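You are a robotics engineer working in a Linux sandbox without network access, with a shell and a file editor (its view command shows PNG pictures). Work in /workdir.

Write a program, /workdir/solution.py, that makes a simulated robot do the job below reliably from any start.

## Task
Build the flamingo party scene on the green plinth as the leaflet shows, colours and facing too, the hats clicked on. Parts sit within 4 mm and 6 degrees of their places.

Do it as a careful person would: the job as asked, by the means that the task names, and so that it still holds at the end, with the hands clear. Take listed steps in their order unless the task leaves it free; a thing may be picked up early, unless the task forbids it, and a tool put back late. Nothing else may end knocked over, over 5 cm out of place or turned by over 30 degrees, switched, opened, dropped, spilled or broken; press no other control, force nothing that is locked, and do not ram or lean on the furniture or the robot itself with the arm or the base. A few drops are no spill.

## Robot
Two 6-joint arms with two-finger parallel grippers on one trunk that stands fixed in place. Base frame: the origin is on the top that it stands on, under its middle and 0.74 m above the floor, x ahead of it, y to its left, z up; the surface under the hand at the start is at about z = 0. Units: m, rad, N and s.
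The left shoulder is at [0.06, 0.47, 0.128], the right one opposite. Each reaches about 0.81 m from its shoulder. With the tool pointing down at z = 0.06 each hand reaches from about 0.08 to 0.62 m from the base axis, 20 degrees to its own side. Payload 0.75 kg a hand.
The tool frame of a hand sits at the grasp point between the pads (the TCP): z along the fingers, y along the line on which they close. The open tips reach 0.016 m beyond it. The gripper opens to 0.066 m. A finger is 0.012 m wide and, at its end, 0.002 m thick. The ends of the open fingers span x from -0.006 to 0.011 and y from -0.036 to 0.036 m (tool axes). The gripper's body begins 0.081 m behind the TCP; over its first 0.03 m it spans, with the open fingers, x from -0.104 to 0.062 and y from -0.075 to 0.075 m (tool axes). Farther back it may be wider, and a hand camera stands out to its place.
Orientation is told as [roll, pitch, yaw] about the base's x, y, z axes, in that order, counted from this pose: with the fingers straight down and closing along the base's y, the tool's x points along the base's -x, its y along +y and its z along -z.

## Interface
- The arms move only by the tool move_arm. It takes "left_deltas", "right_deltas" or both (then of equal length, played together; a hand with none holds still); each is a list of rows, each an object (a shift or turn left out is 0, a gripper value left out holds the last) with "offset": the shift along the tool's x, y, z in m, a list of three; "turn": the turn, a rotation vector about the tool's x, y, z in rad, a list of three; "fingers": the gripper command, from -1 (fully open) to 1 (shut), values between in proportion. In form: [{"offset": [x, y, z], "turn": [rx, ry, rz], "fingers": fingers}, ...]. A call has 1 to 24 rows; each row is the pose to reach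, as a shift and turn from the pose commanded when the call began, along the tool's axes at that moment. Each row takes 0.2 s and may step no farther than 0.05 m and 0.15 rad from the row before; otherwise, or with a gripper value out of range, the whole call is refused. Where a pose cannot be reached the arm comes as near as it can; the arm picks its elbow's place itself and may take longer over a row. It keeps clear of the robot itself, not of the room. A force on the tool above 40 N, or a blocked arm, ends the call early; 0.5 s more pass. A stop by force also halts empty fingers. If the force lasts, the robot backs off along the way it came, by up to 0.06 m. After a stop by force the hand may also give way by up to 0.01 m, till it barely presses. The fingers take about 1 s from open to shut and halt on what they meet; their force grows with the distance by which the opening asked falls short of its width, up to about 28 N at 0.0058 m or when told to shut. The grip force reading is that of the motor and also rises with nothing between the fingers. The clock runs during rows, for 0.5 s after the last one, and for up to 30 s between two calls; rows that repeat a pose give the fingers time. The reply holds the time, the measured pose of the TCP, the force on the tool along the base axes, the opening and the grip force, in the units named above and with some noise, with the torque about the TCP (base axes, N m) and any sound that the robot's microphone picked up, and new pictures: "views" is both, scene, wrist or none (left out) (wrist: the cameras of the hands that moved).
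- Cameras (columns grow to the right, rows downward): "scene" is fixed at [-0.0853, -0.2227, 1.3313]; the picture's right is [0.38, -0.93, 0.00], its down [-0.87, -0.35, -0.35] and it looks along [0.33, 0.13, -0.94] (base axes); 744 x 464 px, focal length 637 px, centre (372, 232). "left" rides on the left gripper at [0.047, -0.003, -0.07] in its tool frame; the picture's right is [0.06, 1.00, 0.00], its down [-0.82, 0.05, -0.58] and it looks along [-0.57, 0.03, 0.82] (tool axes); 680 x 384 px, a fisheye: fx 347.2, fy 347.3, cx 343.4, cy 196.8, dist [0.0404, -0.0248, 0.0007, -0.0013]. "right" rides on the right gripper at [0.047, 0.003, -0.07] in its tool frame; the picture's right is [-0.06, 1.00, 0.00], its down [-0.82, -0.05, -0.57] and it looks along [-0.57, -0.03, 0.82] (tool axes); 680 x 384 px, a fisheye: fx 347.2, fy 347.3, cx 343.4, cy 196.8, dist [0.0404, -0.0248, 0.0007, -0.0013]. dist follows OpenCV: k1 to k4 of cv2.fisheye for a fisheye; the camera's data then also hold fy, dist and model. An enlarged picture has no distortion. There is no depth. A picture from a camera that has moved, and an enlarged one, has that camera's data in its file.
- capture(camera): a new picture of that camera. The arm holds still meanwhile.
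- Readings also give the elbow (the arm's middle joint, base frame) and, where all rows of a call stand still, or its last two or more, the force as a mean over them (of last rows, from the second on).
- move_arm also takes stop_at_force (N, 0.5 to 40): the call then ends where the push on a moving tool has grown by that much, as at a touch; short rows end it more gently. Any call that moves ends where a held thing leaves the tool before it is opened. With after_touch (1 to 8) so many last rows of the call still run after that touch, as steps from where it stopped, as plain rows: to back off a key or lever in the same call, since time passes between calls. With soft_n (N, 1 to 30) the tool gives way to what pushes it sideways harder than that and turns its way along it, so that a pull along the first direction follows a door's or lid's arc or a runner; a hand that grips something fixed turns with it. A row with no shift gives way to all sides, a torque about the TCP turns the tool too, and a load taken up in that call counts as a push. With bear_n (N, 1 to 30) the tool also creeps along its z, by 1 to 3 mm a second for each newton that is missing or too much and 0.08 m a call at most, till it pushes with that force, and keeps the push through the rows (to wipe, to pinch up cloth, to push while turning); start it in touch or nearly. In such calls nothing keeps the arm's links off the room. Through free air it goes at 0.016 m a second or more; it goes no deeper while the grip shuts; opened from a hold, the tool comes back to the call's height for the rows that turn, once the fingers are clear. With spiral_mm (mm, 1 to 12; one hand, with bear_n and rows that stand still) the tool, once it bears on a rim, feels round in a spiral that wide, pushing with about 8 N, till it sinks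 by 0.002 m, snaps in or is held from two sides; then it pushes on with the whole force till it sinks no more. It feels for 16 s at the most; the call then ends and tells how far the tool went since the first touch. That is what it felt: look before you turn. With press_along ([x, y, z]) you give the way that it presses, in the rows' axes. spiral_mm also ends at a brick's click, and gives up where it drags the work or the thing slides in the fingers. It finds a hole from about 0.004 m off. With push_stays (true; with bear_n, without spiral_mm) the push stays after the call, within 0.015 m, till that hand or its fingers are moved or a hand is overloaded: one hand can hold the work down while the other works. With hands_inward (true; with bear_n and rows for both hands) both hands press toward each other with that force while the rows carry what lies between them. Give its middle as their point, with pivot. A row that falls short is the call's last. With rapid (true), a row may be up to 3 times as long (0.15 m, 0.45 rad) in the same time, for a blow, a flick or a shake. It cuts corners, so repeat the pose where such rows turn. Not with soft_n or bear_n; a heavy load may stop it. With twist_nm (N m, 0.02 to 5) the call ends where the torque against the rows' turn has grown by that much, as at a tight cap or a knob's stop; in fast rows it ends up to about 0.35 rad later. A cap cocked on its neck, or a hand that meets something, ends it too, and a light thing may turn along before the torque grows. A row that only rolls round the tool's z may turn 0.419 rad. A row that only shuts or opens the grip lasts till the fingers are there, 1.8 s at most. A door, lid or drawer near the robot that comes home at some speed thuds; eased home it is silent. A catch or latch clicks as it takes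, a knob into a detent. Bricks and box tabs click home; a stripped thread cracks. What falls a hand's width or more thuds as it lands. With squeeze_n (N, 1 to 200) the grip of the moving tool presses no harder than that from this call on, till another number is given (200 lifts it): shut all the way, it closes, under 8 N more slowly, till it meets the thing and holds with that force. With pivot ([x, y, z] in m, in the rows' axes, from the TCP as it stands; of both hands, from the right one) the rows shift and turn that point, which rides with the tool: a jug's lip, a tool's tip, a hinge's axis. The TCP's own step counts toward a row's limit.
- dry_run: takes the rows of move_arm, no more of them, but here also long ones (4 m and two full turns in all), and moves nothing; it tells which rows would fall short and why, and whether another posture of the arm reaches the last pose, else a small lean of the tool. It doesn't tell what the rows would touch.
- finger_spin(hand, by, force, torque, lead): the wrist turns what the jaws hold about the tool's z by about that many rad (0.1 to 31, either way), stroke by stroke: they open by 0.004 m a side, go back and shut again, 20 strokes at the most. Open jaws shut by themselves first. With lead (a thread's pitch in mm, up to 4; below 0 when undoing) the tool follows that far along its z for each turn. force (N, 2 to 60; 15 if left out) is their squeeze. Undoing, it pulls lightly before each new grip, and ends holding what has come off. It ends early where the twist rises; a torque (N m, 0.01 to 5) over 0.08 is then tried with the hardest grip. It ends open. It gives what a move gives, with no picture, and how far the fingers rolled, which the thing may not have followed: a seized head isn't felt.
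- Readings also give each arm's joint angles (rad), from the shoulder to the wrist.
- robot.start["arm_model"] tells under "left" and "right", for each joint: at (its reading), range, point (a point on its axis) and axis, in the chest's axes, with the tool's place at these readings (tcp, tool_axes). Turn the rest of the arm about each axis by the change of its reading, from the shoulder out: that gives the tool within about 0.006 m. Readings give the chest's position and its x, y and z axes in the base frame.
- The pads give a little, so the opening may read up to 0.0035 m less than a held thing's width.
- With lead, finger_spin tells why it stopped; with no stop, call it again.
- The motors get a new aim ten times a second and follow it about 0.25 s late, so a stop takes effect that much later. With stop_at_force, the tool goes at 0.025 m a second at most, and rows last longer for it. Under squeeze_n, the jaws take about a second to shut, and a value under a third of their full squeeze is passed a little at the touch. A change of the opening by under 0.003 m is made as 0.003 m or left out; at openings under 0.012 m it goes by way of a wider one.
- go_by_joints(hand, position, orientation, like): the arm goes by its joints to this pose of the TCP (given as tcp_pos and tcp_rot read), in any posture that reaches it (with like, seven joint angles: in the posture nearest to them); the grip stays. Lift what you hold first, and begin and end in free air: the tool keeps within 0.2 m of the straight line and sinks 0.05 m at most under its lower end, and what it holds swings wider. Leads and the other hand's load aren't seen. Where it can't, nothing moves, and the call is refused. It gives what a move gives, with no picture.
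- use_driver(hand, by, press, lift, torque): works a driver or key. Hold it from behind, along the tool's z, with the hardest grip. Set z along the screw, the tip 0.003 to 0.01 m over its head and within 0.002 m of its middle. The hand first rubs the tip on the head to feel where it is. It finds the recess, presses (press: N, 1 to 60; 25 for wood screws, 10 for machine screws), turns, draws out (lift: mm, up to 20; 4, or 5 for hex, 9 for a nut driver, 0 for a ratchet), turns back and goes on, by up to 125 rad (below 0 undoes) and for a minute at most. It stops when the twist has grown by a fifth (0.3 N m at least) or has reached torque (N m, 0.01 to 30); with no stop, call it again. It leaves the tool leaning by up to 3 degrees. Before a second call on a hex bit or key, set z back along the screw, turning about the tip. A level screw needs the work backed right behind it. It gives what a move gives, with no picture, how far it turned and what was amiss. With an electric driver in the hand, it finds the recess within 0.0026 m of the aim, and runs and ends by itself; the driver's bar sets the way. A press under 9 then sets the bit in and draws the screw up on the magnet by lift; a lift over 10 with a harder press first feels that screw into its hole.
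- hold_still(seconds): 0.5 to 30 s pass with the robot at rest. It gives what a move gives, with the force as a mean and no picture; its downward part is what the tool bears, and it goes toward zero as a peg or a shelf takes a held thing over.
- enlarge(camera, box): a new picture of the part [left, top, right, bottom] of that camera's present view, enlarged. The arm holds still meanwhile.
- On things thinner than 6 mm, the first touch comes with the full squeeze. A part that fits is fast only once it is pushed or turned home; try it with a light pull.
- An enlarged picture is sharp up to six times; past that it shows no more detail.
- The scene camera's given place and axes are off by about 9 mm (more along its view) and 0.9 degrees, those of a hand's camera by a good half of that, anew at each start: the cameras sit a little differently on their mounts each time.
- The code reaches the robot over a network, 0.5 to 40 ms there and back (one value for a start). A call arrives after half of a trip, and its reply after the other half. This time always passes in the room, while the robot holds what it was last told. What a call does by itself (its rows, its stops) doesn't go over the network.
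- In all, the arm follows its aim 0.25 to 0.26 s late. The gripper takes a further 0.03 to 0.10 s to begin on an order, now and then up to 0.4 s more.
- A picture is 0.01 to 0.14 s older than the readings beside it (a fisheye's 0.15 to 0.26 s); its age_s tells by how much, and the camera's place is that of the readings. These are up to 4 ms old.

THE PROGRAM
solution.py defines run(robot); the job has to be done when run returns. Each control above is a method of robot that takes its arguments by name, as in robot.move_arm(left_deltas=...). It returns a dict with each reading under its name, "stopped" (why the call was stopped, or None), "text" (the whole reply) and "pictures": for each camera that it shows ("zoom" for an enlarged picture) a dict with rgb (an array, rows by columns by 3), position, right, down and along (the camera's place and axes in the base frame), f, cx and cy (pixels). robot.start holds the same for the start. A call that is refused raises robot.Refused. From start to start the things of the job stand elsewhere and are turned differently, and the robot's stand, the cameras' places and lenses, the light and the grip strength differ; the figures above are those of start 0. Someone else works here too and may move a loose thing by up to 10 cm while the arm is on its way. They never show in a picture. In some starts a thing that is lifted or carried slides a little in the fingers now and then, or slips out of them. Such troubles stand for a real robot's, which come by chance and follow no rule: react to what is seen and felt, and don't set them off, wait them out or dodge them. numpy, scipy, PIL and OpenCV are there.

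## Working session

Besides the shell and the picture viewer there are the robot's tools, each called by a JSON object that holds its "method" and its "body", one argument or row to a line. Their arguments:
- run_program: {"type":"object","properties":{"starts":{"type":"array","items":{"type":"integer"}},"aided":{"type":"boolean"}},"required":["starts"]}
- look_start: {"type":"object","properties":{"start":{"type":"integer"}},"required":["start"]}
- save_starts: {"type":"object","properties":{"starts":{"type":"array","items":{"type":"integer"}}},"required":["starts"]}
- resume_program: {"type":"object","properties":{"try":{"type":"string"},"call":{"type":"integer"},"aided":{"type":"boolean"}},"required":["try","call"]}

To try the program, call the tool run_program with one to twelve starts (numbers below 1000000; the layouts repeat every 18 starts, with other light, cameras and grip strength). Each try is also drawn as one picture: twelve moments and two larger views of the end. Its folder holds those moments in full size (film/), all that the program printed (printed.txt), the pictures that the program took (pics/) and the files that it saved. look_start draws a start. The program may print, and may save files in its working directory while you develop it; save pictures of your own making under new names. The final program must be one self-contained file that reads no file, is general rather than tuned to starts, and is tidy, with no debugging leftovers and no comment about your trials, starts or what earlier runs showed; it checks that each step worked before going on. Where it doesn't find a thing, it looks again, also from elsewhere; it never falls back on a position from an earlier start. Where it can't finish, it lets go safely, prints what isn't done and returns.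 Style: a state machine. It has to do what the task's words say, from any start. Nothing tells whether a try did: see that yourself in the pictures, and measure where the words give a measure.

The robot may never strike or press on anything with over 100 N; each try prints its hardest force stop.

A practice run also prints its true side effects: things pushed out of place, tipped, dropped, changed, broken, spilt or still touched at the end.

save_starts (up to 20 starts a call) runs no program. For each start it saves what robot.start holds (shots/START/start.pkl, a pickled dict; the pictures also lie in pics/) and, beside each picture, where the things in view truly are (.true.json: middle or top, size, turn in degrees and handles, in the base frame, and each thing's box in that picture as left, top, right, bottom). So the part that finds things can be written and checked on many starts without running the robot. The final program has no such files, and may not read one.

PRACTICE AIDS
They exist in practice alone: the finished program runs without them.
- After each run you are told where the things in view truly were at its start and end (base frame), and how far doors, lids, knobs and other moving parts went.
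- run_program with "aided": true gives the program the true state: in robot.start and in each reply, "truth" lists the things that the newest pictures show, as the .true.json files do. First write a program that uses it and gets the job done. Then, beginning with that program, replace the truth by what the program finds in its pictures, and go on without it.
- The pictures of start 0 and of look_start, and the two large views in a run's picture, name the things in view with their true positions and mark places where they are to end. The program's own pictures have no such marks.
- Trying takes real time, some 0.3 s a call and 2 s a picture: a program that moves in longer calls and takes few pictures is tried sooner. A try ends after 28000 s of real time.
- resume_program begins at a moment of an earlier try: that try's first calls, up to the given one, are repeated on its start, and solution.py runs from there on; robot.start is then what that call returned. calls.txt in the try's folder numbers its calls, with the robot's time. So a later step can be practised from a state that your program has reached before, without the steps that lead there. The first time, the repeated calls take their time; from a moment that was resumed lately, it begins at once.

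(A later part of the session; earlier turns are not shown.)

```bash
cd /workdir && cat src/i_planning.py src/j_landing.py
```

```text
# ---------------------------------------------------------------- planning

FREE = 14 * MM      # the room that a hand keeps in transit
LIFT = 20 * MM      # how far a part goes straight up from where it is taken
RANDOM = np.random.default_rng(0)


@dataclass
class Hand:
    """An arm with its fingers so far open, carrying balls (in the tool frame) past obstacles."""
    arm: Arm
    obstacles: np.ndarray
    opening: float = OPEN
    load: np.ndarray = None

    def gaps(self, q, horizon=0.025):
        """The room around each ball of the hand and the forearm; none where the joints can't go."""
        q = np.atleast_2d(q)
        balls = hand_balls(round(self.opening, 3))
        room = np.full((len(q), len(balls) + 6), -1.0)
        able = joint_room(q - self.arm.offsets) > 0
        elbow, wrist, tool = forward(self.arm.side, q[able])
        centres = apply(self.arm.base @ tool, balls[:, :3])
        forearm = np.linspace(elbow, wrist, 6, axis=1)[:, :5]
        shoulder, radii = SHOULDERS[self.arm.side], balls[:, 3]
        own = np.c_[off_line(centres[:, -25:-4], wrist[:, None], elbow[:, None]) - radii[-25:-4] - 0.04,
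                    off_line(centres[:, ::3], shoulder * [1, 1, 0], shoulder * [1, 1, 0.9]) - radii[::3] - 0.108,
                    off_line(centres[:, -25:], shoulder, elbow[:, None]) - radii[-25:] - 0.066]
        others = gaps(self.arm.other.boxes(), centres, balls[:, 3] + 0.012, horizon)
        room[able] = np.c_[np.minimum(gaps(self.obstacles, centres, balls[:, 3], horizon), others),
                           gaps(np.r_[self.obstacles, self.arm.other.boxes()], forearm, 0.05, horizon),
                           np.where(own.min(1, initial=1) > 0, horizon, -1)]
        return room

    def load_gaps(self, q, obstacles):
        if self.load is None:
            return np.full(len(q), 1.0)
        return gaps(obstacles, apply(self.arm.tool_at(q), self.load[:, :3]), self.load[:, 3]).min(1)

    def room(self, q):
        q = np.atleast_2d(q)
        return np.minimum(self.gaps(q).min(1), self.load_gaps(q, np.r_[self.obstacles, self.arm.other.boxes()]))

    def way_out(self, T, rise=0.0):
        """Joint angles from the tool pose straight up by the rise, then straight on into free air."""
        ways = []
        for direction in (Z, -T[:3, 2], unit(Z - T[:3, 2])):
            distances = np.arange(0, 0.22, 0.008)[:, None]
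            shifts = np.minimum(distances, rise) * Z + np.maximum(distances - rise, 0) * direction
            q = self.arm.joints_for(shifted(T, shifts))
            hand, load = self.gaps(q).min(1), self.load_gaps(q, self.obstacles)
            free = np.flatnonzero((np.minimum(hand, load) > FREE + 3 * MM) & (distances[:, 0] > 0.03))
            if len(free) and np.abs(np.diff(q[:free[0] + 1], axis=0)).max() < 0.2:
                end = free[0] + 1
                rising = distances[:end, 0] <= rise
                tight = np.minimum(hand[:end], np.where(rising, 1, load[:end]))
                if tight.min() > min(hand[0], 2 * MM) - 1 * MM:
                    ways.append((np.exp(-tight / (4 * MM)).sum() + 0.03 * end, q[:end]))
        return min(ways, key=lambda way: way[0])[1] if ways else None

    def passable(self, a, b):
        count = 3 + int(np.abs(b - a) @ [0.7, 0.7, 0.5, 0.25, 0.3, 0.12] / 0.014)
        room = self.room(np.linspace(a, b, count))
        from_end = np.minimum(np.arange(count), np.arange(count)[::-1])
        return (room > np.minimum(FREE, min(room[0], room[-1]) - 2 * MM + 1.5 * MM * from_end))[1:-1].all()

    def route(self, start, goal):
        """Corners of a free path in joint space, found by lazy search among likely and random stops."""
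        if self.passable(start, goal):
            return [goal]
        ends = np.array([start, goal])
        shifts = np.array([Z * h for h in (0.04, 0.09, 0.16)] + [(-0.06, 0, 0.05)])[:, None]
        stops = np.vstack([*self.arm.joints_for(shifted(self.arm.tool_at(ends), shifts)), rest_joints(self.arm),
                           *(q + [0, -back, 0, 0, 0, 0] for q in (start, goal, ends.mean(0)) for back in (0.25, 0.6))])
        nodes, verdicts = ends, {(0, 1): False}
        for _ in range(4):
            nodes = np.r_[nodes, stops[self.room(stops) > FREE]]
            lengths = (np.abs(nodes[:, None] - nodes) * [3, 3, 2, 1, 1, 1]).max(-1) + 0.3
            for _ in range(40):
                for edge in (edge for edge, good in verdicts.items() if not good):
                    lengths[edge] = lengths[edge[::-1]] = np.inf
                before = dijkstra(lengths, indices=1, return_predecessors=True)[1]
                path = [0]
                while before[path[-1]] >= 0:
                    path.append(before[path[-1]])
                if path[-1] != 1:
                    break
                for edge in map(tuple, np.sort(np.c_[path[:-1], path[1:]])):
                    if edge not in verdicts:
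                        verdicts[edge] = self.passable(*nodes[list(edge)])
                    if not verdicts[edge]:
                        break
                else:
                    return list(nodes[path[1:]])
            stops = nodes[RANDOM.integers(len(nodes), size=16)] + RANDOM.normal(0, 0.25, (16, 6))
        return None

    def go(self, goal, *then, hold=1):
        route = self.route(self.arm.q, goal)
        if route is None:
            raise Setback(f"the {self.arm.side} arm found no free path")
        self.arm.follow(*route, *then, hold=hold)


def rest_joints(arm):
    return arm.joints_for(pose(SHOULDERS[arm.side] * [1, 0.9, 0] + [0.17, 0, 0.3], FINGERS_DOWN))


def viewpoints(arm, obstacles, sights, screens, elevations, distances, count=2):
    """Joint angles from which the hand's camera sees the sights past the screens, from several sides."""
    azimuth, elevation, distance, roll = combinations(np.arange(0, 360, 15) * DEG, np.array(elevations) * DEG,
                                                      distances, (0, -0.7, 0.7))
    q = arm.sighting(sights.mean(0), azimuth, elevation, distance, roll)
    able = np.flatnonzero(joint_room(q - arm.offsets) > 0.05)
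    hand = Hand(arm, obstacles)
    able = able[hand.room(q[able]) > FREE + 4 * MM]
    q, rays = q[able], heading(azimuth, -elevation)[able]
    eyes = (arm.tool_at(q) @ arm.mount)[:, None, :3, 3]
    shown = 1 - hidden(np.r_[screens, arm.other.boxes()], eyes, sights + 3 * MM * unit(eyes - sights)).mean(1)
    cost = (6 * (1 - shown) + 4 * distance[able] + 0.3 * np.abs(roll[able]) + np.where(shown < 0.3, 50, 0)
            + 1.5 * np.abs(elevation[able] - elevations[0] * DEG) + 0.3 * np.exp(-joint_room(q) / 0.2))
    crossing = norm(np.cross(rays[:, None], rays), axis=-1)
    travel = 0.25 * np.abs(q[:, None] - q).max(-1)
    pairs = cost[:, None] + cost + travel + 0.12 * np.abs(q - arm.q).max(-1)[:, None] + 1.2 / (crossing + 0.05)
    for _ in range(6):
        if not len(q) or pairs.min() > 40:
            break
        i, j = np.unravel_index(pairs.argmin(), pairs.shape)
        first = hand.route(arm.q, q[i])
        if first and hand.route(q[i], q[j]):
            return [q[i], q[j]][:count]
        alike = np.abs(q - q[j if first else i]).max(1) < 0.25
        pairs[alike], pairs[:, alike] = np.inf, np.inf
    raise Setback(f"the {arm.side} hand found nowhere to look from")


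@dataclass
class Grip:
    arm: Arm
    G: np.ndarray       # the tool's pose in the part's frame
    width: float
    opening: float
    cost: float = 0.0

    def hand(self, obstacles, shape=None):
        """The hand with open fingers, or with the part between them."""
        if shape is None:
            return Hand(self.arm, obstacles, self.opening)
        return Hand(self.arm, obstacles, self.width, np.c_[apply(inv(self.G), shape.balls[:, :3]), shape.balls[:, 3]])

    def works_at(self, T, shape, obstacles):
        """Whether the hand can come and go at the part's pose T, both with the part and without it."""
        empty = self.hand(np.r_[obstacles, moved(T, shape.boxes)])
        return (empty.way_out(T @ self.G) is not None
                and self.hand(obstacles, shape).way_out(T @ self.G, LIFT) is not None)

    def best_of(self, poses, obstacles):
        return poses[strain(self.hand(obstacles), poses @ self.G).argmin()]


def strain(hand, T):
    """How awkward each tool pose is; infinite where the hand can't be."""
    q = hand.arm.joints_for(T.reshape(-1, 4, 4))
    room = hand.gaps(q, 0.016)
    spare = np.where(hand_balls(OPEN)[:, 2] > 0, 1.5 * MM, 4 * MM)
    cost = (0.4 * np.exp(-room[:, :len(spare)].clip(0) / spare).sum(1) + 2 * np.exp(-joint_room(q).clip(0) / 0.12)
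            + 0.6 * (1 + T[..., 2, 2].ravel()) + 0.15 * np.abs(q[:, 5]) + 1.5 * np.exp((0.45 - q[:, 2]) / 0.3))
    return np.where(room.min(1) > 0, cost, np.inf).reshape(T.shape[:-2])


def seated_poses(goal, shape):
    turns = shape.turns or 24
    return goal @ turn(2, np.arange(turns) * 2 * np.pi / turns)


def grips(arm, shape, T, obstacles, goal=None, skew=0, spare=7):
    """The ways to hold a part that lies at T; given a goal, only those that can seat it there.
    The fingers come with so many mm to spare, turned askew by so many degrees."""
    found = []
    for spot, width, spin, penalty in shape.holds:
        if skew and (spin is not None or width < 10):
            continue
        spins = np.arange(0, 360, 15) if spin is None else np.array([spin, spin + 180])
        width, tips = width * MM, (13, 10, 8, 6, 4.5, 3) if width > 10 else (13, 7, 4, 2.5)
        spin, tilt, tip = np.meshgrid(spins * DEG, np.arange(-110, 111, 10) * DEG, np.array(tips) * MM, indexing="ij")
        hold = pose(np.r_[0, spot] * MM) @ turn(2, spin)
        reach = pose(axes=FINGERS_DOWN) @ pose((tip - 16 * MM)[..., None] * Z - 2.5 * MM * X)
        G = hold @ turn(0, skew * DEG) @ turn(1, tilt) @ reach
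        opening = width + (spare + abs(skew) / 15) * MM
        balls = hand_balls(round(opening if skew else width, 3))
        fits = gaps(shape.boxes, apply(G[0], balls[:, :3]), balls[:, 3], 0.002).min(-1) > -1 * MM
        level = np.abs((T @ G)[..., 2, 1])
        usable = fits & (level < min(level.min() + 0.3, 0.6)) & ((T @ G)[..., 2, 2] < 0.1)
        hand = Hand(arm, obstacles, opening)
        cost = np.full(spin.shape, np.inf)
        cost[usable] = strain(hand, T @ G[usable])
        cost += 2 * level + 0.25 * (13 - tip / MM) + penalty
        if goal is not None:
            wanted = np.isfinite(cost).any(0)
            seating = strain(hand, seated_poses(goal, shape)[:, None, None] @ G[:1 + (shape.turns == 1), wanted])
            cost[:, wanted] += seating.min(0)
        found += [Grip(arm, G[i], width, opening, cost[i]) for i in zip(*np.nonzero(np.isfinite(cost)))]
    return found


def workable_grips(scene, part, arms, obstacles, **options):
    """The grips that the hand can reach and leave, the best first. After setbacks, others get their turn."""
    T = scene.grounded(part)
    found = [grip for arm in arms for grip in grips(arm, part.shape, T, obstacles, **options)]
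    found.sort(key=lambda grip: grip.cost + RANDOM.normal(0, 0.25 * part.setbacks))
    return (grip for grip in found[:40] if grip.works_at(T, part.shape, obstacles))


def direct_grip(scene, part, arms, obstacles):
    """The best grip that takes the part from where it is to its seat, or None."""
    seats = seated_poses(scene.goal(part), part.shape)
    return next((grip for grip in workable_grips(scene, part, arms, obstacles, goal=seats[0])
                 if grip.works_at(grip.best_of(seats, obstacles), part.shape, obstacles)), None)


def any_grips(scene, part, arms, obstacles):
    """Grips that can lift the part: plain ones first, then askew, then with little room to spare."""
    for spare, skew in itertools.product((7, 4), (0, 25, -25, 45, -45, 60, -60)):
        yield from itertools.islice(workable_grips(scene, part, arms, obstacles, skew=skew, spare=spare), 2)


def free_places(scene, part):
    """Poses in which the part could be put down on the bare table: for each way to turn it, several."""
    T = pose(-part.heart) @ part.T
    if part.shape.turns == 0 and T[2, 2] > 0.5:
        T = turn(1, 83 * DEG) @ pose(-part.shape.heart)
    x, y = combinations(np.arange(0.12, 0.31, 0.04), np.arange(-0.32, 0.33, 0.04))
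    low = apply(T, part.shape.corners)[:, 2].min()
    others = np.r_[scene.floors[1:], scene.surroundings, scene.things(part)]
    for yaw in np.arange(0, 360, 30) * DEG:
        places = shifted(turn(2, yaw) @ T, np.c_[x, y, 0 * x - low])
        yield places[gaps(others, apply(places, part.shape.balls[:, :3]), part.shape.balls[:, 3]).min(1) > 0.025]


def easiest_places(scene, part, grip):
    """For each way to turn the held part, the roomy place that the hand reaches best, and with what effort."""
    for places in free_places(scene, part):
        room = gaps(np.r_[scene.surroundings, scene.things(part)], places[:, :3, 3], horizon=0.1)
        effort = strain(grip.hand(scene.obstacles(part)), places @ grip.G) - 30 * room
        if np.isfinite(effort).any():
            yield effort.min(), places[effort.argmin()]


def indirect_grip(scene, part, arms, obstacles):
    """A grip, and a place to put the part down where it lies better and is out of the way; or None."""
    for grip in any_grips(scene, part, arms, obstacles):
        trials = []
        for effort, place in easiest_places(scene, part, grip):
            later = [g.cost for arm in arms for g in grips(arm, part.shape, place, obstacles, scene.goal(part))]
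            trials.append((min(later, default=50) + 0.3 * effort, place))
        for _, place in sorted(trials, key=lambda trial: trial[0]):
            if grip.works_at(place, part.shape, obstacles):
                return grip, place
    return None


# ------------------------------------------------------------------ seating

SHOULDER = np.eye(6)[1]
NEARBY = np.dstack(np.meshgrid(*[np.arange(-35, 36) * 0.1 * MM] * 2, indexing="ij"))


class Landing:
    """Brings a held part's foot into its seat. The joints stick and slip, so the part is made to hover
    again and again till it hangs right. Then the shoulder alone lowers it, on an arc that is known."""

    def __init__(self, grip, shape, mouth):
        self.arm, self.G, self.shape, self.mouth = grip.arm, grip.G, shape, mouth
        self.belief = (1 + np.sum(NEARBY ** 2, -1) / (0.7 * MM) ** 2) ** -3     # where the seat truly is
        self.lag = np.zeros(6)

    def joints(self, twist):
        return self.arm.joints_for(self.mouth @ from_twist(twist) @ self.G)

    def foot(self, q=None):
        """The foot's shift and turn from the mouth."""
        return to_twist(inv(self.mouth) @ self.arm.tool_at(self.arm.q if q is None else q) @ inv(self.G))

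    def swung(self, q, height):
        """The joint angles with the shoulder turned till the foot is at the height."""
        for _ in range(2):
            now, then = self.foot(q + np.outer((0, 1e-3), SHOULDER))[:, 2]
            q = q + SHOULDER * 1e-3 * (height - now) / (then - now)
        return q

    def enters(self, foot):
        """For each place where the seat may be, the chance that the foot enters it."""
        spare = self.shape.play - [abs(foot[5]) * self.shape.span, 0] - np.abs(NEARBY - foot[:2])
        return np.prod(0.5 + 0.5 * np.tanh(spare / (0.2 * MM)), -1)

    def hover(self):
        """Hovers till the foot hangs over the likeliest place."""
        chances = cv2.filter2D(self.belief, -1, self.enters(np.zeros(6)), borderType=cv2.BORDER_CONSTANT)
        wanted = np.r_[NEARBY.reshape(-1, 2)[chances.argmax()], 0, 0, 0, 0]
        for fussiness in np.linspace(0.85, 0.2, 24):
            q = self.joints(wanted - self.lag * [1, 1, 0, 0, 0, 1])
            self.arm.follow(self.swung(q, 15 * MM), self.swung(q, 6 * MM - self.lag[2]), hold=2)
            foot = self.foot(self.swung(self.arm.q, 0))
            self.lag += 0.5 * (foot - wanted + (self.foot()[2] - 6 * MM) * np.eye(6)[2])
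            log("   hover", 1000 * foot, 1000 * self.foot()[2], float(np.sum(self.belief * self.enters(foot)) / chances.max()))
            if np.sum(self.belief * self.enters(foot)) > fussiness * chances.max():
                return foot
        raise Setback("the arm would not come to rest over the seat")

    def touch_down(self):
        """One try; tells whether the foot went in."""
        foot, q = self.hover(), self.arm.q
        slack = np.where(SHOULDER, self.arm.aim, self.arm.aim_for(q, 0))
        lowered = slack + self.swung(q, -4 * MM) - q
        self.arm.send(np.r_[np.linspace(slack, lowered, 4), [lowered]])
        self.belief *= 1 - 0.9 * self.enters(foot)
        log("  touch", 1000 * foot[[0, 1, 5]], 1000 * self.foot()[:3])
        return self.foot()[2] < -2.2 * MM

    def push(self, depth):
        """Aims the foot straight down to the depth; tells how deep it gets."""
        start = self.foot() * [1, 1, 0, 1, 1, 1]
        self.arm.follow(self.joints(start - depth * np.eye(6)[2]), pace=0.06)
        log("  push", 1000 * depth, 1000 * self.foot(), self.arm.reply[self.arm.side + "_ft_force"], [l for l in self.arm.reply["text"].split("\n") if not l.startswith(("left", "right", "chest", "t:"))])
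        return -self.foot()[2]
```

{"method": "run_program", "body": {
  "starts": [0,2,4,7]
}}

```text
start 0: the program ran to its end; ended at 1479 s after 829 calls; force stops 0; side effects: fs purple tall is still touched; picture: runs/021_start0/film.png
truly, at the start (base frame, m): flamingo figure middle [0.427, 0.23, 0.067], turned -90.0 degrees; flamingo figure middle [0.427, 0.15, 0.061], turned -90.0 degrees; balloon bunch middle [0.377, 0.23, 0.03], turned -90.0 degrees; balloon bunch middle [0.377, 0.15, 0.03], turned -90.0 degrees; balloon bunch middle [0.327, 0.19, 0.03], turned -90.0 degrees; backdrop middle [0.477, 0.19, 0.091], turned -90.0 degrees; tall balloon middle [0.427, -0.346, 0.065], turned -90.0 degrees; tall balloon middle [0.467, -0.224, 0.065], turned -90.0 degrees; short balloon middle [0.394, -0.36, 0.026], turned -59.0 degrees; short balloon middle [0.484, -0.373, 0.011], turned 122.0 degrees; tall balloon middle [0.466, -0.304, 0.065], turned -90.0 degrees; tall balloon middle [0.428, -0.264, 0.065], turned -90.0 degrees; short balloon middle [0.315, -0.21, 0.013], turned 158.0 degrees; short balloon middle [0.433, -0.148, 0.013], turned -61.0 degrees; toy present middle [0.239, -0.387, 0.014], turned 92.0 degrees; toy present middle [0.234, -0.215, 0.02], turned 71.0 degrees
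truly, at the end (base frame, m): flamingo figure middle [0.067, 0.026, 0.002], turned -36.0 degrees; flamingo figure middle [0.152, 0.274, 0.002], turned 165.0 degrees; balloon bunch middle [0.265, 0.018, 0.034], turned -90.0 degrees; balloon bunch middle [0.162, 0.003, 0.022], turned -90.0 degrees; balloon bunch middle [0.108, 0.298, 0.002], turned 31.0 degrees; backdrop middle [0.477, 0.189, 0.091], turned -90.0 degrees; tall balloon middle [0.356, 0.04, 0.084], turned -38.0 degrees; tall balloon middle [0.468, -0.223, 0.065], turned -90.0 degrees; short balloon middle [0.311, 0.039, 0.049], turned -35.0 degrees; short balloon middle [0.166, -0.109, 0.007], turned 179.0 degrees; tall balloon middle [0.463, -0.303, 0.064], turned -90.0 degrees; tall balloon middle [0.428, -0.263, 0.064], turned -90.0 degrees; short balloon middle [0.308, -0.127, 0.049], turned 57.0 degrees; short balloon middle [0.286, -0.156, 0.049], turned 106.0 degrees; toy present middle [0.265, -0.027, 0.026], turned 180.0 degrees; toy present middle [0.265, -0.061, 0.026], turned 90.0 degrees
Traceback (most recent call last):
  File "solution.py", line 1958, in run
    try: main(Rec(robot))
         ~~~~^^^^^^^^^^^^
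  File "solution.py", line 1969, in main
    try: state=step(job,state,robot)
               ~~~~^^^^^^^^^^^^^^^^^
  File "solution.py", line 1955, in step
    return state()
  File "solution.py", line 1901, in recover
    self.place = min(easiest_places(self.scene, self.part, self.grip), key=lambda found: found[0])[1]
                 ~~~^^^^^^^^^^^^^^^^^^^^^^^^^^^^^^^^^^^^^^^^^^^^^^^^^^^^^^^^^^^^^^^^^^^^^^^^^^^^^^
ValueError: min() iterable argument is empty

start 2: the program ran to its end; ended at 643 s after 363 calls; force stops 0; side effects: fs purple bunch is still touched; picture: runs/021_start2/film.png
truly, at the start (base frame, m): flamingo figure middle [0.427, 0.23, 0.067], turned -90.0 degrees; flamingo figure middle [0.427, 0.15, 0.061], turned -90.0 degrees; balloon bunch middle [0.377, 0.23, 0.03], turned -90.0 degrees; balloon bunch middle [0.377, 0.15, 0.03], turned -90.0 degrees; balloon bunch middle [0.327, 0.19, 0.03], turned -90.0 degrees; backdrop middle [0.477, 0.19, 0.091], turned -90.0 degrees; tall balloon middle [0.426, -0.346, 0.065], turned -90.0 degrees; short balloon middle [0.519, -0.309, 0.009], turned 18.0 degrees; short balloon middle [0.371, -0.415, 0.007], turned -83.0 degrees; tall balloon middle [0.466, -0.304, 0.065], turned -90.0 degrees; tall balloon middle [0.427, -0.264, 0.065], turned -90.0 degrees; short balloon middle [0.444, -0.118, 0.013], turned 137.0 degrees; short balloon middle [0.49, 0.005, 0.013], turned -26.0 degrees; toy present middle [0.302, -0.318, 0.02], turned -111.0 degrees; toy present middle [0.115, -0.157, 0.014], turned 80.0 degrees; party hat middle [0.185, 0.119, 0.006], turned 138.0 degrees
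truly, at the end (base frame, m): flamingo figure middle [0.427, 0.23, 0.067], turned -90.0 degrees; flamingo figure middle [0.427, 0.15, 0.061], turned -90.0 degrees; balloon bunch middle [0.266, 0.017, 0.034], turned -90.0 degrees; balloon bunch middle [0.16, -0.004, 0.022], turned -91.0 degrees; balloon bunch middle [0.271, -0.094, 0.14], turned -91.0 degrees; backdrop middle [0.477, 0.19, 0.091], turned -90.0 degrees; tall balloon middle [0.426, -0.347, 0.065], turned -90.0 degrees; short balloon middle [0.519, -0.309, 0.009], turned 18.0 degrees; short balloon middle [0.371, -0.415, 0.007], turned -83.0 degrees; tall balloon middle [0.465, -0.304, 0.065], turned -90.0 degrees; tall balloon middle [0.428, -0.263, 0.065], turned -90.0 degrees; short balloon middle [0.444, -0.118, 0.013], turned 137.0 degrees; short balloon middle [0.49, 0.005, 0.013], turned -26.0 degrees; toy present middle [0.266, -0.027, 0.026], turned -92.0 degrees; toy present middle [0.265, -0.062, 0.026], turned 90.0 degrees; party hat middle [0.185, 0.119, 0.006], turned 138.0 degrees
undone ['pink bunch', 'purple bunch', 'pink short balloon', 'yellow short balloon', 'orange short balloon', 'purple short balloon', 'pink flamingo', 'orange flamingo', 'yellow hat', 'teal hat', 'purple tall balloon', 'yellow tall balloon', 'orange tall balloon', 'pink tall balloon', 'beige backdrop'] setbacks 11

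start 4: the program ran to its end; ended at 815 s after 480 calls; force stops 0; side effects: fs purple bunch is still touched; picture: runs/021_start4/film.png
truly, at the start (base frame, m): flamingo figure middle [0.427, 0.23, 0.067], turned -90.0 degrees; flamingo figure middle [0.427, 0.15, 0.061], turned -90.0 degrees; balloon bunch middle [0.377, 0.23, 0.03], turned -90.0 degrees; balloon bunch middle [0.377, 0.15, 0.03], turned -90.0 degrees; balloon bunch middle [0.327, 0.19, 0.03], turned -90.0 degrees; backdrop middle [0.477, 0.19, 0.091], turned -90.0 degrees; tall balloon middle [0.427, -0.346, 0.065], turned -90.0 degrees; tall balloon middle [0.468, -0.223, 0.065], turned -90.0 degrees; short balloon middle [0.5, -0.369, 0.009], turned -31.0 degrees; short balloon middle [0.34, -0.377, 0.01], turned 72.0 degrees; tall balloon middle [0.466, -0.304, 0.065], turned -90.0 degrees; tall balloon middle [0.428, -0.264, 0.065], turned -90.0 degrees; short balloon middle [0.321, -0.234, 0.023], turned 136.0 degrees; short balloon middle [0.416, 0.024, 0.013], turned -128.0 degrees; toy present middle [0.221, -0.329, 0.02], turned 26.0 degrees; toy present middle [0.221, -0.2, 0.02], turned -114.0 degrees
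truly, at the end (base frame, m): flamingo figure middle [0.426, 0.23, 0.067], turned -90.0 degrees; balloon bunch middle [0.265, 0.02, 0.034], turned -91.0 degrees; balloon bunch middle [0.159, -0.001, 0.022], turned -90.0 degrees; balloon bunch middle [0.265, -0.096, 0.138], turned -90.0 degrees; backdrop middle [0.476, 0.19, 0.091], turned -90.0 degrees; tall balloon middle [0.425, -0.347, 0.064], turned -90.0 degrees; short balloon middle [0.5, -0.369, 0.009], turned -31.0 degrees; short balloon middle [0.34, -0.377, 0.009], turned 72.0 degrees; short balloon middle [0.32, -0.234, 0.023], turned 135.0 degrees; short balloon middle [0.416, 0.024, 0.013], turned -128.0 degrees; toy present middle [0.264, -0.025, 0.026], turned 91.0 degrees; toy present middle [0.264, -0.06, 0.026], turned -91.0 degrees; party hat middle [0.257, 0.126, 0.012], turned 146.0 degrees; party hat middle [0.219, 0.104, 0.012], turned 176.0 degrees; project board middle [0.362, -0.045, 0.011], turned -90.0 degrees; slotted plinth middle [0.31, -0.043, 0.016], turned -90.0 degrees
undone ['pink bunch', 'purple bunch', 'pink short balloon', 'yellow short balloon', 'orange short balloon', 'purple short balloon', 'pink flamingo', 'orange flamingo', 'yellow hat', 'teal hat', 'purple tall balloon', 'yellow tall balloon', 'orange tall balloon', 'pink tall balloon', 'beige backdrop'] setbacks 10

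start 7: the program ran to its end; ended at 634 s after 357 calls; force stops 0; side effects: fs purple bunch is still touched; picture: runs/021_start7/film.png
truly, at the start (base frame, m): flamingo figure middle [0.427, 0.23, 0.067], turned -90.0 degrees; flamingo figure middle [0.427, 0.15, 0.061], turned -90.0 degrees; balloon bunch middle [0.377, 0.23, 0.03], turned -90.0 degrees; balloon bunch middle [0.377, 0.15, 0.03], turned -90.0 degrees; balloon bunch middle [0.327, 0.19, 0.03], turned -90.0 degrees; backdrop middle [0.477, 0.19, 0.091], turned -90.0 degrees; tall balloon middle [0.426, -0.346, 0.065], turned -90.0 degrees; tall balloon middle [0.468, -0.224, 0.065], turned -90.0 degrees; short balloon middle [0.501, -0.381, 0.009], turned -33.0 degrees; short balloon middle [0.344, -0.387, 0.007], turned 91.0 degrees; tall balloon middle [0.466, -0.304, 0.065], turned -90.0 degrees; tall balloon middle [0.427, -0.264, 0.065], turned -90.0 degrees; short balloon middle [0.48, -0.147, 0.013], turned 33.0 degrees; short balloon middle [0.426, 0.025, 0.013], turned -13.0 degrees; toy present middle [0.209, -0.384, 0.014], turned -31.0 degrees; toy present middle [0.181, -0.223, 0.008], turned 93.0 degrees
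truly, at the end (base frame, m): flamingo figure middle [0.427, 0.23, 0.067], turned -90.0 degrees; flamingo figure middle [0.427, 0.15, 0.061], turned -90.0 degrees; balloon bunch middle [0.162, -0.038, 0.022], turned -90.0 degrees; balloon bunch middle [0.293, -0.041, 0.034], turned -91.0 degrees; balloon bunch middle [0.265, -0.091, 0.121], turned -90.0 degrees; backdrop middle [0.477, 0.19, 0.091], turned -90.0 degrees; tall balloon middle [0.425, -0.347, 0.065], turned -90.0 degrees; tall balloon middle [0.469, -0.223, 0.065], turned -90.0 degrees; short balloon middle [0.501, -0.381, 0.009], turned -33.0 degrees; short balloon middle [0.344, -0.387, 0.007], turned 91.0 degrees; tall balloon middle [0.428, -0.263, 0.065], turned -90.0 degrees; short balloon middle [0.48, -0.147, 0.013], turned 33.0 degrees; short balloon middle [0.426, 0.025, 0.013], turned -13.0 degrees; toy present middle [0.266, -0.023, 0.026], turned 1.0 degrees; toy present middle [0.265, -0.057, 0.026], turned -91.0 degrees; party hat middle [0.271, 0.221, 0.012], turned -172.0 degrees
undone ['yellow bunch', 'purple bunch', 'pink short balloon', 'yellow short balloon', 'orange short balloon', 'purple short balloon', 'pink flamingo', 'orange flamingo', 'yellow hat', 'teal hat', 'purple tall balloon', 'yellow tall balloon', 'orange tall balloon', 'pink tall balloon', 'beige backdrop'] setbacks 12
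```

```bash
cd /workdir && ls runs/021_start0 | head -30 && grep -v '^   hover' runs/021_start0/dev.txt | cut -c1-220 | head -230
```

```text
calls.txt
dev.txt
film
film.png
log.pkl
pics
printed.txt
s0069_choose.pkl
s0069_search.pkl
s0077_choose.pkl
s0077_locate.pkl
s0082_approach.pkl
s0082_plan.pkl
s0085_grasp.pkl
s0088_carry.pkl
s0089_measure.pkl
s0094_insert.pkl
s0099_release.pkl
s0103_choose.pkl
s0103_locate.pkl
s0111_approach.pkl
s0111_plan.pkl
s0115_grasp.pkl
s0118_carry.pkl
s0119_measure.pkl
s0123_insert.pkl
s0130_release.pkl
s0134_choose.pkl
s0134_locate.pkl
s0142_approach.pkl
== 0 survey None t=0 cpu=0
found yellow short balloon 0.932 [ 323.06 -186.44   17.55] [0.38 0.92 0.12]
found yellow bunch 0.908 [373.04 230.31  36.7 ] [-0.02 -0.02  1.  ]
found yellow hat 0.869 [282.24 114.96  14.42] [ 0.03 -0.98 -0.22]
found yellow tall balloon 0.821 [ 466.33 -221.62  110.58] [0.   0.03 1.  ]
found teal hat 0.747 [154.62 145.94   8.  ] [ 0.14  0.96 -0.25]
found purple bunch 0.931 [323.56 189.82  36.18] [-0.02 -0.    1.  ]
found purple short balloon 0.853 [ 409.19 -160.52   18.04] [-0.86 -0.49  0.14]
found purple tall balloon 0.731 [ 426.4  -346.91  109.4 ] [-0.01 -0.02  1.  ]
found pink bunch 0.896 [373.44 150.37  37.14] [-0.02 -0.01  1.  ]
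found pink short balloon 0.878 [ 409.62 -341.03   32.76] [0.61 0.75 0.26]
found pink flamingo 0.817 [423.55 232.49  69.82] [0.   0.01 1.  ]
found pink tall balloon 0.707 [ 427.23 -261.69  110.34] [0.   0.03 1.  ]
found orange short balloon 0.869 [ 505.4  -359.45   16.26] [0.82 0.53 0.23]
found orange flamingo 0.844 [423.85 153.3   64.62] [-0. -0.  1.]
found orange tall balloon 0.751 [ 464.74 -303.08  109.72] [-0.03  0.02  1.  ]
found blue present 0.727 [ 233.09 -215.65   19.52] [ 0.01 -0.01  1.  ]
found beige backdrop 1.316 [473.56 191.    95.47] [-0.  0.  1.]
== 69 choose None t=81 cpu=32
== 69 search teal present t=81 cpu=32
found teal present 0.574 [ 239.81 -387.78   12.57] [-0.    0.01  1.  ]
== 77 choose teal present t=122 cpu=33
== 77 locate teal present t=122 cpu=33
found teal present 0.603 [ 240.45 -387.57   13.7 ] [ 0.01 -0.    1.  ]
== 82 plan teal present t=130 cpu=33
grip right [ 0.   0.  17.5] [ 0.  0. -1.] 23.0 3.689 False
== 82 approach teal present t=130 cpu=33
approach 0.605 0.692 [-0.4   0.77 -0.23]
== 85 grasp teal present t=136 cpu=33
grasp error [-0.78  0.61 -1.78 -2.98 -5.47 -6.28]
width 0.015 28.0
== 88 carry teal present t=141 cpu=33
== 89 measure teal present t=146 cpu=33
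in hand [-1.1  -0.55  0.92 -4.21 -3.71 -3.57] 0.897 [ 0.16  0.17  0.19 11.2  11.65 30.65] plinth [ 0.98 -0.   -0.1 ]
== 94 insert teal present t=157 cpu=34
  touch [ 0.   -0.25 -5.39] [ 0.01 -0.29 -3.92]
  push 8.0 [ 0.16 -0.28 -7.71  0.35  3.43 -4.91] [1.9, 2.5, 3.8] []
  push 16.0 [  1.1   -0.42 -12.72  -0.41   1.47  -4.59] [3.0, 5.1, 15.4] []
== 99 release teal present t=164 cpu=34
sits teal present 0.714 [0.02 0.58 1.09] 0.294
== 103 choose teal present t=168 cpu=35
== 103 locate blue present t=168 cpu=35
found blue present 0.835 [ 234.12 -215.46   19.87] [ 0.01 -0.    1.  ]
== 111 plan blue present t=185 cpu=35
grip right [ 0.   0.  17.5] [ 0.  0. -1.] 23.0 3.636 False
== 111 approach blue present t=185 cpu=35
approach 0.778 0.87 [-1.   -0.02  0.06]
== 115 grasp blue present t=193 cpu=35
grasp error [-0.82  0.53 -1.39 -4.01 -3.27 -1.01]
width 0.015 27.6
== 118 carry blue present t=198 cpu=35
== 119 measure blue present t=201 cpu=35
in hand [-0.12 -0.2   0.02  4.34 -3.28  3.2 ] 0.814 [ 0.15  0.23  0.2  14.72 10.52 16.2 ] plinth [0.27 0.35 0.94]
== 123 insert blue present t=209 cpu=36
  touch [ 0.2  -0.5   0.16] [-0.26 -0.16 -4.72]
  push 8.0 [ 0.52 -0.52 -6.92  0.75  5.07  0.94] [1.3, 2.8, 4.4] []
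  push 16.0 [  0.64  -0.68 -13.    -0.36   6.38   2.3 ] [1.6, 2.4, 13.9] []
== 130 release blue present t=220 cpu=36
sits blue present 0.679 [ 0.36 -0.32  0.54] 0.376
== 134 choose blue present t=224 cpu=36
== 134 locate pink bunch t=224 cpu=36
found pink bunch 0.72 [373.8  150.69  35.12] [0.01 0.   1.  ]
== 142 plan pink bunch t=241 cpu=36
grip left [-0.   -2.26 18.2 ] [-0.   -0.17 -0.98] 11.0 2.521 False
== 142 approach pink bunch t=241 cpu=36
approach 0.758 0.78 [ 0.82 -1.44  1.38]
== 146 grasp pink bunch t=249 cpu=36
grasp error [  0.03   0.27   0.42   4.43 -38.23   1.07]
width 0.003 27.8
== 149 carry pink bunch t=256 cpu=36
== 150 measure pink bunch t=259 cpu=37
in hand [  0.03  -1.09   0.64 -44.55   5.78  12.31] 0.741 [0.17 0.21 0.19 6.25 5.21 4.67] plinth [-0.9  -0.16  2.08]
== 155 insert pink bunch t=273 cpu=37
  touch [-0.09  0.05  0.59] [-0.    0.38 -1.47]
  touch [ 0.14  0.38 -1.65] [ 0.65 -0.32  4.43]
  touch [0.44 0.01 1.37] [0.19 0.58 0.29]
  touch [-0.25 -0.44 -0.95] [-0.59 -0.24  5.37]
!! SETBACK the pink bunch did not find its way in
== 177 recover pink bunch t=307 cpu=37
== 178 carry pink bunch t=309 cpu=37
== 179 measure pink bunch t=310 cpu=37
in hand [ -0.48   0.04  -0.35   1.86   2.51 -21.27] 0.729 [ 0.2   0.3   0.24 10.    4.22  7.74] plinth [-0.61  0.32  2.14]
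== 183 insert pink bunch t=318 cpu=38
  touch [-0.07 -0.    0.79] [-0.09 -0.    0.44]
  touch [ 0.22 -0.3   2.36] [ 0.13  0.39 -1.25]
  touch [-0.26  0.09  2.88] [ 0.15 -0.38  3.79]
  touch [ 0.51 -0.12 -0.94] [ 1.06 -0.81  4.96]
!! SETBACK the pink bunch did not find its way in
== 198 recover pink bunch t=340 cpu=38
== 199 carry pink bunch t=342 cpu=38
== 200 measure pink bunch t=344 cpu=38
in hand [-0.16  0.22  0.73 -0.63  0.43  3.11] 0.752 [0.18 0.22 0.23 7.06 5.2  5.04] plinth [-0.29  0.07  0.07]
== 204 insert pink bunch t=350 cpu=39
  touch [ 0.06 -0.03 -3.2 ] [-0.15  0.24 -3.65]
  push 8.0 [ 0.24 -0.21 -7.45  5.62  4.33 -2.26] [1.4, -2.8, 3.9] []
  push 16.0 [  0.54  -0.6  -11.39   1.22   1.98  -1.01] [2.7, -5.7, 16.4] []
!! SETBACK the pink bunch stuck on its way in
== 208 recover pink bunch t=356 cpu=39
== 209 put_down pink bunch t=358 cpu=39
== 214 choose pink bunch t=367 cpu=39
== 214 locate yellow bunch t=367 cpu=39
found yellow bunch 0.722 [373.51 231.01  34.97] [-0.02  0.    1.  ]
== 222 plan yellow bunch t=384 cpu=39
grip left [-0.   -4.45 18.78] [-0.   -0.34 -0.94] 11.0 2.121 False
== 222 approach yellow bunch t=384 cpu=40
approach 0.714 0.778 [ 0.86 -1.53  1.32]
== 226 grasp yellow bunch t=392 cpu=40
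grasp error [-1.03  0.32 -0.33  0.81 13.62  6.9 ]
width 0.003 28.1
== 229 carry yellow bunch t=398 cpu=40
== 230 measure yellow bunch t=401 cpu=40
!! SETBACK the plinth is not where it was
== 235 recover yellow bunch t=414 cpu=40
== 236 carry yellow bunch t=416 cpu=40
== 237 measure yellow bunch t=417 cpu=40
in hand [-0.97 -0.23  1.27  1.31  3.15 -3.58] 0.64 [0.17 0.2  0.18 6.38 5.8  5.75] plinth [ 0.95 -0.83  0.35]
== 242 insert yellow bunch t=428 cpu=41
  touch [-0.1   0.17  5.73] [-0.52  0.12 -3.43]
  push 8.0 [ 0.13  0.1  -8.35  7.48  2.22  5.84] [0.8, -3.5, 5.1] []
  push 16.0 [  0.2   -0.84 -11.77   2.06   1.76   5.15] [0.1, 0.9, 15.0] []
== 251 release yellow bunch t=441 cpu=41
sits yellow bunch 0.646 [ 0.33 -0.22  2.59] 1.064
== 255 choose yellow bunch t=445 cpu=41
== 255 locate purple bunch t=445 cpu=41
found purple bunch 0.809 [323.9  190.01  34.75] [-0.01  0.    1.  ]
== 262 plan purple bunch t=460 cpu=41
grip left [-0.   -6.5  19.74] [-0.   -0.5  -0.87] 11.0 2.144 False
== 262 approach purple bunch t=460 cpu=41
approach 0.757 0.832 [ 0.63 -0.54  1.05]
== 266 grasp purple bunch t=469 cpu=42
grasp error [ -0.32   1.17  -0.29  -7.19 -17.14   2.92]
width 0.003 28.1
== 269 carry purple bunch t=474 cpu=42
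== 270 measure purple bunch t=478 cpu=42
in hand [  0.32  -1.46   1.1  -39.85  -4.29  -3.64] 0.596 [0.19 0.2  0.2  7.75 5.09 5.91] plinth [ 1.36 -1.36 10.37]
== 275 insert purple bunch t=492 cpu=42
  touch [0.31 0.12 2.12] [0.22 0.44 0.92]
  touch [-0.44 -0.09 -0.54] [ 0.01 -0.28  5.29]
  touch [ 0.06  0.26 -2.29] [0.47 0.15 2.32]
  touch [ 0.19 -0.41 -3.17] [ 0.87 -0.91  5.68]
!! SETBACK the purple bunch did not find its way in
== 302 recover purple bunch t=533 cpu=42
== 303 carry purple bunch t=535 cpu=42
== 304 measure purple bunch t=537 cpu=42
in hand [ -0.27  -0.8    1.43   2.73 -15.67  38.08] 0.602 [0.22 0.2  0.17 6.11 6.9  9.6 ] plinth [ 0.87 -0.25  1.34]
== 310 insert purple bunch t=550 cpu=43
  touch [ 0.09 -0.05  1.9 ] [ 0.62 -0.91  3.09]
  touch [-0.49  0.21  1.06] [-0.26 -0.14  2.81]
  touch [ 0.05  0.18 -1.29] [ 0.56 -0.52  3.86]
  touch [ 0.61 -0.03  3.37] [ 1.3  -0.76  3.41]
!! SETBACK the purple bunch did not find its way in
== 333 recover purple bunch t=585 cpu=43
== 334 carry purple bunch t=587 cpu=43
== 335 measure purple bunch t=589 cpu=43
!! SETBACK the right arm was stopped: stopped in row 5 (right hand): the arm was blocked (upper arm on something outside); the commanded pose is now the measured one
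== 338 recover purple bunch t=592 cpu=44
== 339 put_down purple bunch t=594 cpu=44
== 345 choose purple bunch t=606 cpu=44
== 345 locate pink short balloon t=606 cpu=44
found pink short balloon 0.859 [ 408.65 -340.79   34.54] [0.6  0.75 0.28]
== 353 plan pink short balloon t=618 cpu=44
grip right [ 7.52 -1.16 64.98] [ 0.94 -0.14  0.31] 29.167 4.431 True
== 353 approach pink short balloon t=618 cpu=48
approach 0.9 0.905 [-0.16  0.21  0.03]
== 356 grasp pink short balloon t=629 cpu=48
grasp error [ 0.32 -0.31 -0.65 -2.17 -0.86 -1.72]
width 0.021 28.1
== 359 put_down pink short balloon t=634 cpu=48
== 365 choose pink short balloon t=646 cpu=48
== 365 locate pink short balloon t=646 cpu=48
found pink short balloon 0.926 [ 119.9  -158.86   11.09] [-0.98  0.16  0.14]
== 372 plan pink short balloon t=661 cpu=49
grip right [ 6.93  0.   58.5 ] [ 0.87  0.   -0.5 ] 27.5 3.591 False
== 372 approach pink short balloon t=661 cpu=49
approach 0.921 0.953 [-0.98 -1.49 -0.35]
== 376 grasp pink short balloon t=672 cpu=49
grasp error [-0.24 -1.88 -1.41  6.1  -4.03  2.22]
width 0.019 27.7
== 379 carry pink short balloon t=677 cpu=49
== 381 measure pink short balloon t=684 cpu=50
in hand [ -0.87  -2.02   2.34  -6.76  11.59 -33.01] 0.571 [ 0.22  0.18  0.19  3.85  5.26 87.34] plinth [-0.32  1.48 -3.72]
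== 385 insert pink short balloon t=693 cpu=50
  touch [0.26 0.06 3.14] [ 0.01 -0.17 -2.71]
  push 8.0 [ 0.77 -0.21 -8.61 -7.37  0.    8.34] [0.9, 1.9, 3.4] ['hardest press of base, trunk or arm so far: 45 N', 'stops so far: 1']
  push 16.0 [  1.82  -0.84 -11.89  -8.99  -7.17   5.73] [-0.1, -0.4, 7.4] ['hardest press of base, trunk or arm so far: 45 N', 'stops so far: 1']
== 390 release pink short balloon t=700 cpu=50
sits pink short balloon 0.483 [1.62 1.52 0.66] 0.769
== 394 choose pink short balloon t=704 cpu=50
== 394 locate yellow short balloon t=704 cpu=50
found yellow short balloon 0.892 [ 324.08 -185.67   18.68] [0.37 0.92 0.14]
== 402 plan yellow short balloon t=724 cpu=51
grip right [ 2.85  0.76 61.98] [ 0.95  0.25 -0.17] 27.5 6.022 False
== 402 approach yellow short balloon t=724 cpu=51
approach 0.883 0.942 [-0.86 -0.61  0.2 ]
== 406 grasp yellow short balloon t=731 cpu=51
grasp error [ 0.04 -0.62 -0.85  3.36 -0.47 -4.67]
width 0.019 27.9
== 409 carry yellow short balloon t=736 cpu=51
== 411 measure yellow short balloon t=743 cpu=51
in hand [  3.23  -0.32   1.11 -13.1    4.86  63.06] 0.632 [ 0.19  0.37  0.18  9.31  4.58 99.08] plinth [0.33 0.9  1.56]
== 415 insert yellow short balloon t=751 cpu=52
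  touch [-0.41  0.72  0.16] [-0.32 -0.58 -5.43]
  push 8.0 [-0.1  -0.61 -8.43 -5.41  4.72 -3.72] [-0.4, -6.0, 4.1] ['hardest press of base, trunk or arm so far: 45 N', 'stops so far: 1']
  push 16.0 [ -0.28  -0.25 -13.54  -4.97   3.63  -0.93] [-1.4, -7.9, 8.2] ['hardest press of base, trunk or arm so far: 45 N', 'stops so far: 1']
== 421 release yellow short balloon t=759 cpu=52
sits yellow short balloon 0.542 [0.33 0.38 1.16] 0.636
== 425 choose yellow short balloon t=764 cpu=52
== 425 locate orange short balloon t=764 cpu=52
found orange short balloon 0.911 [ 505.18 -359.94   19.06] [0.82 0.52 0.24]
== 432 plan orange short balloon t=781 cpu=52
grip right [ 9.66  2.59 62.5 ] [ 0.97  0.26 -0.  ] 27.5 2.613 True
== 432 approach orange short balloon t=781 cpu=56
approach 0.797 0.905 [-0.02  0.94  0.05]
== 435 grasp orange short balloon t=790 cpu=56
grasp error [ 0.27 -0.33 -2.29 -0.07 -0.73 -2.65]
width 0.019 28.6
== 438 put_down orange short balloon t=796 cpu=56
== 444 choose orange short balloon t=808 cpu=56
== 444 locate orange short balloon t=808 cpu=56
found orange short balloon 0.899 [156.5  -81.01  10.7 ] [0.41 0.9  0.14]
== 450 plan orange short balloon t=820 cpu=56
grip left [ 6.93 -0.   58.5 ] [ 0.87 -0.   -0.5 ] 27.5 3.628 False
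== 450 approach orange short balloon t=820 cpu=57
approach 0.531 0.841 [ 0.17  0.07 -0.07]
== 453 grasp orange short balloon t=824 cpu=57
grasp error [-3.14  1.56 -5.3  -8.65  0.23 -0.62]
width 0.019 28.6
== 456 carry orange short balloon t=829 cpu=57
== 458 measure orange short balloon t=836 cpu=57
in hand [  0.4   -1.82   1.5   16.82   2.43 -42.99] 0.736 [ 0.18  0.18  0.14  3.17  3.51 86.24] plinth [-1.13 -0.03 -0.99]
```

View /workdir/runs/021_start0/film.png

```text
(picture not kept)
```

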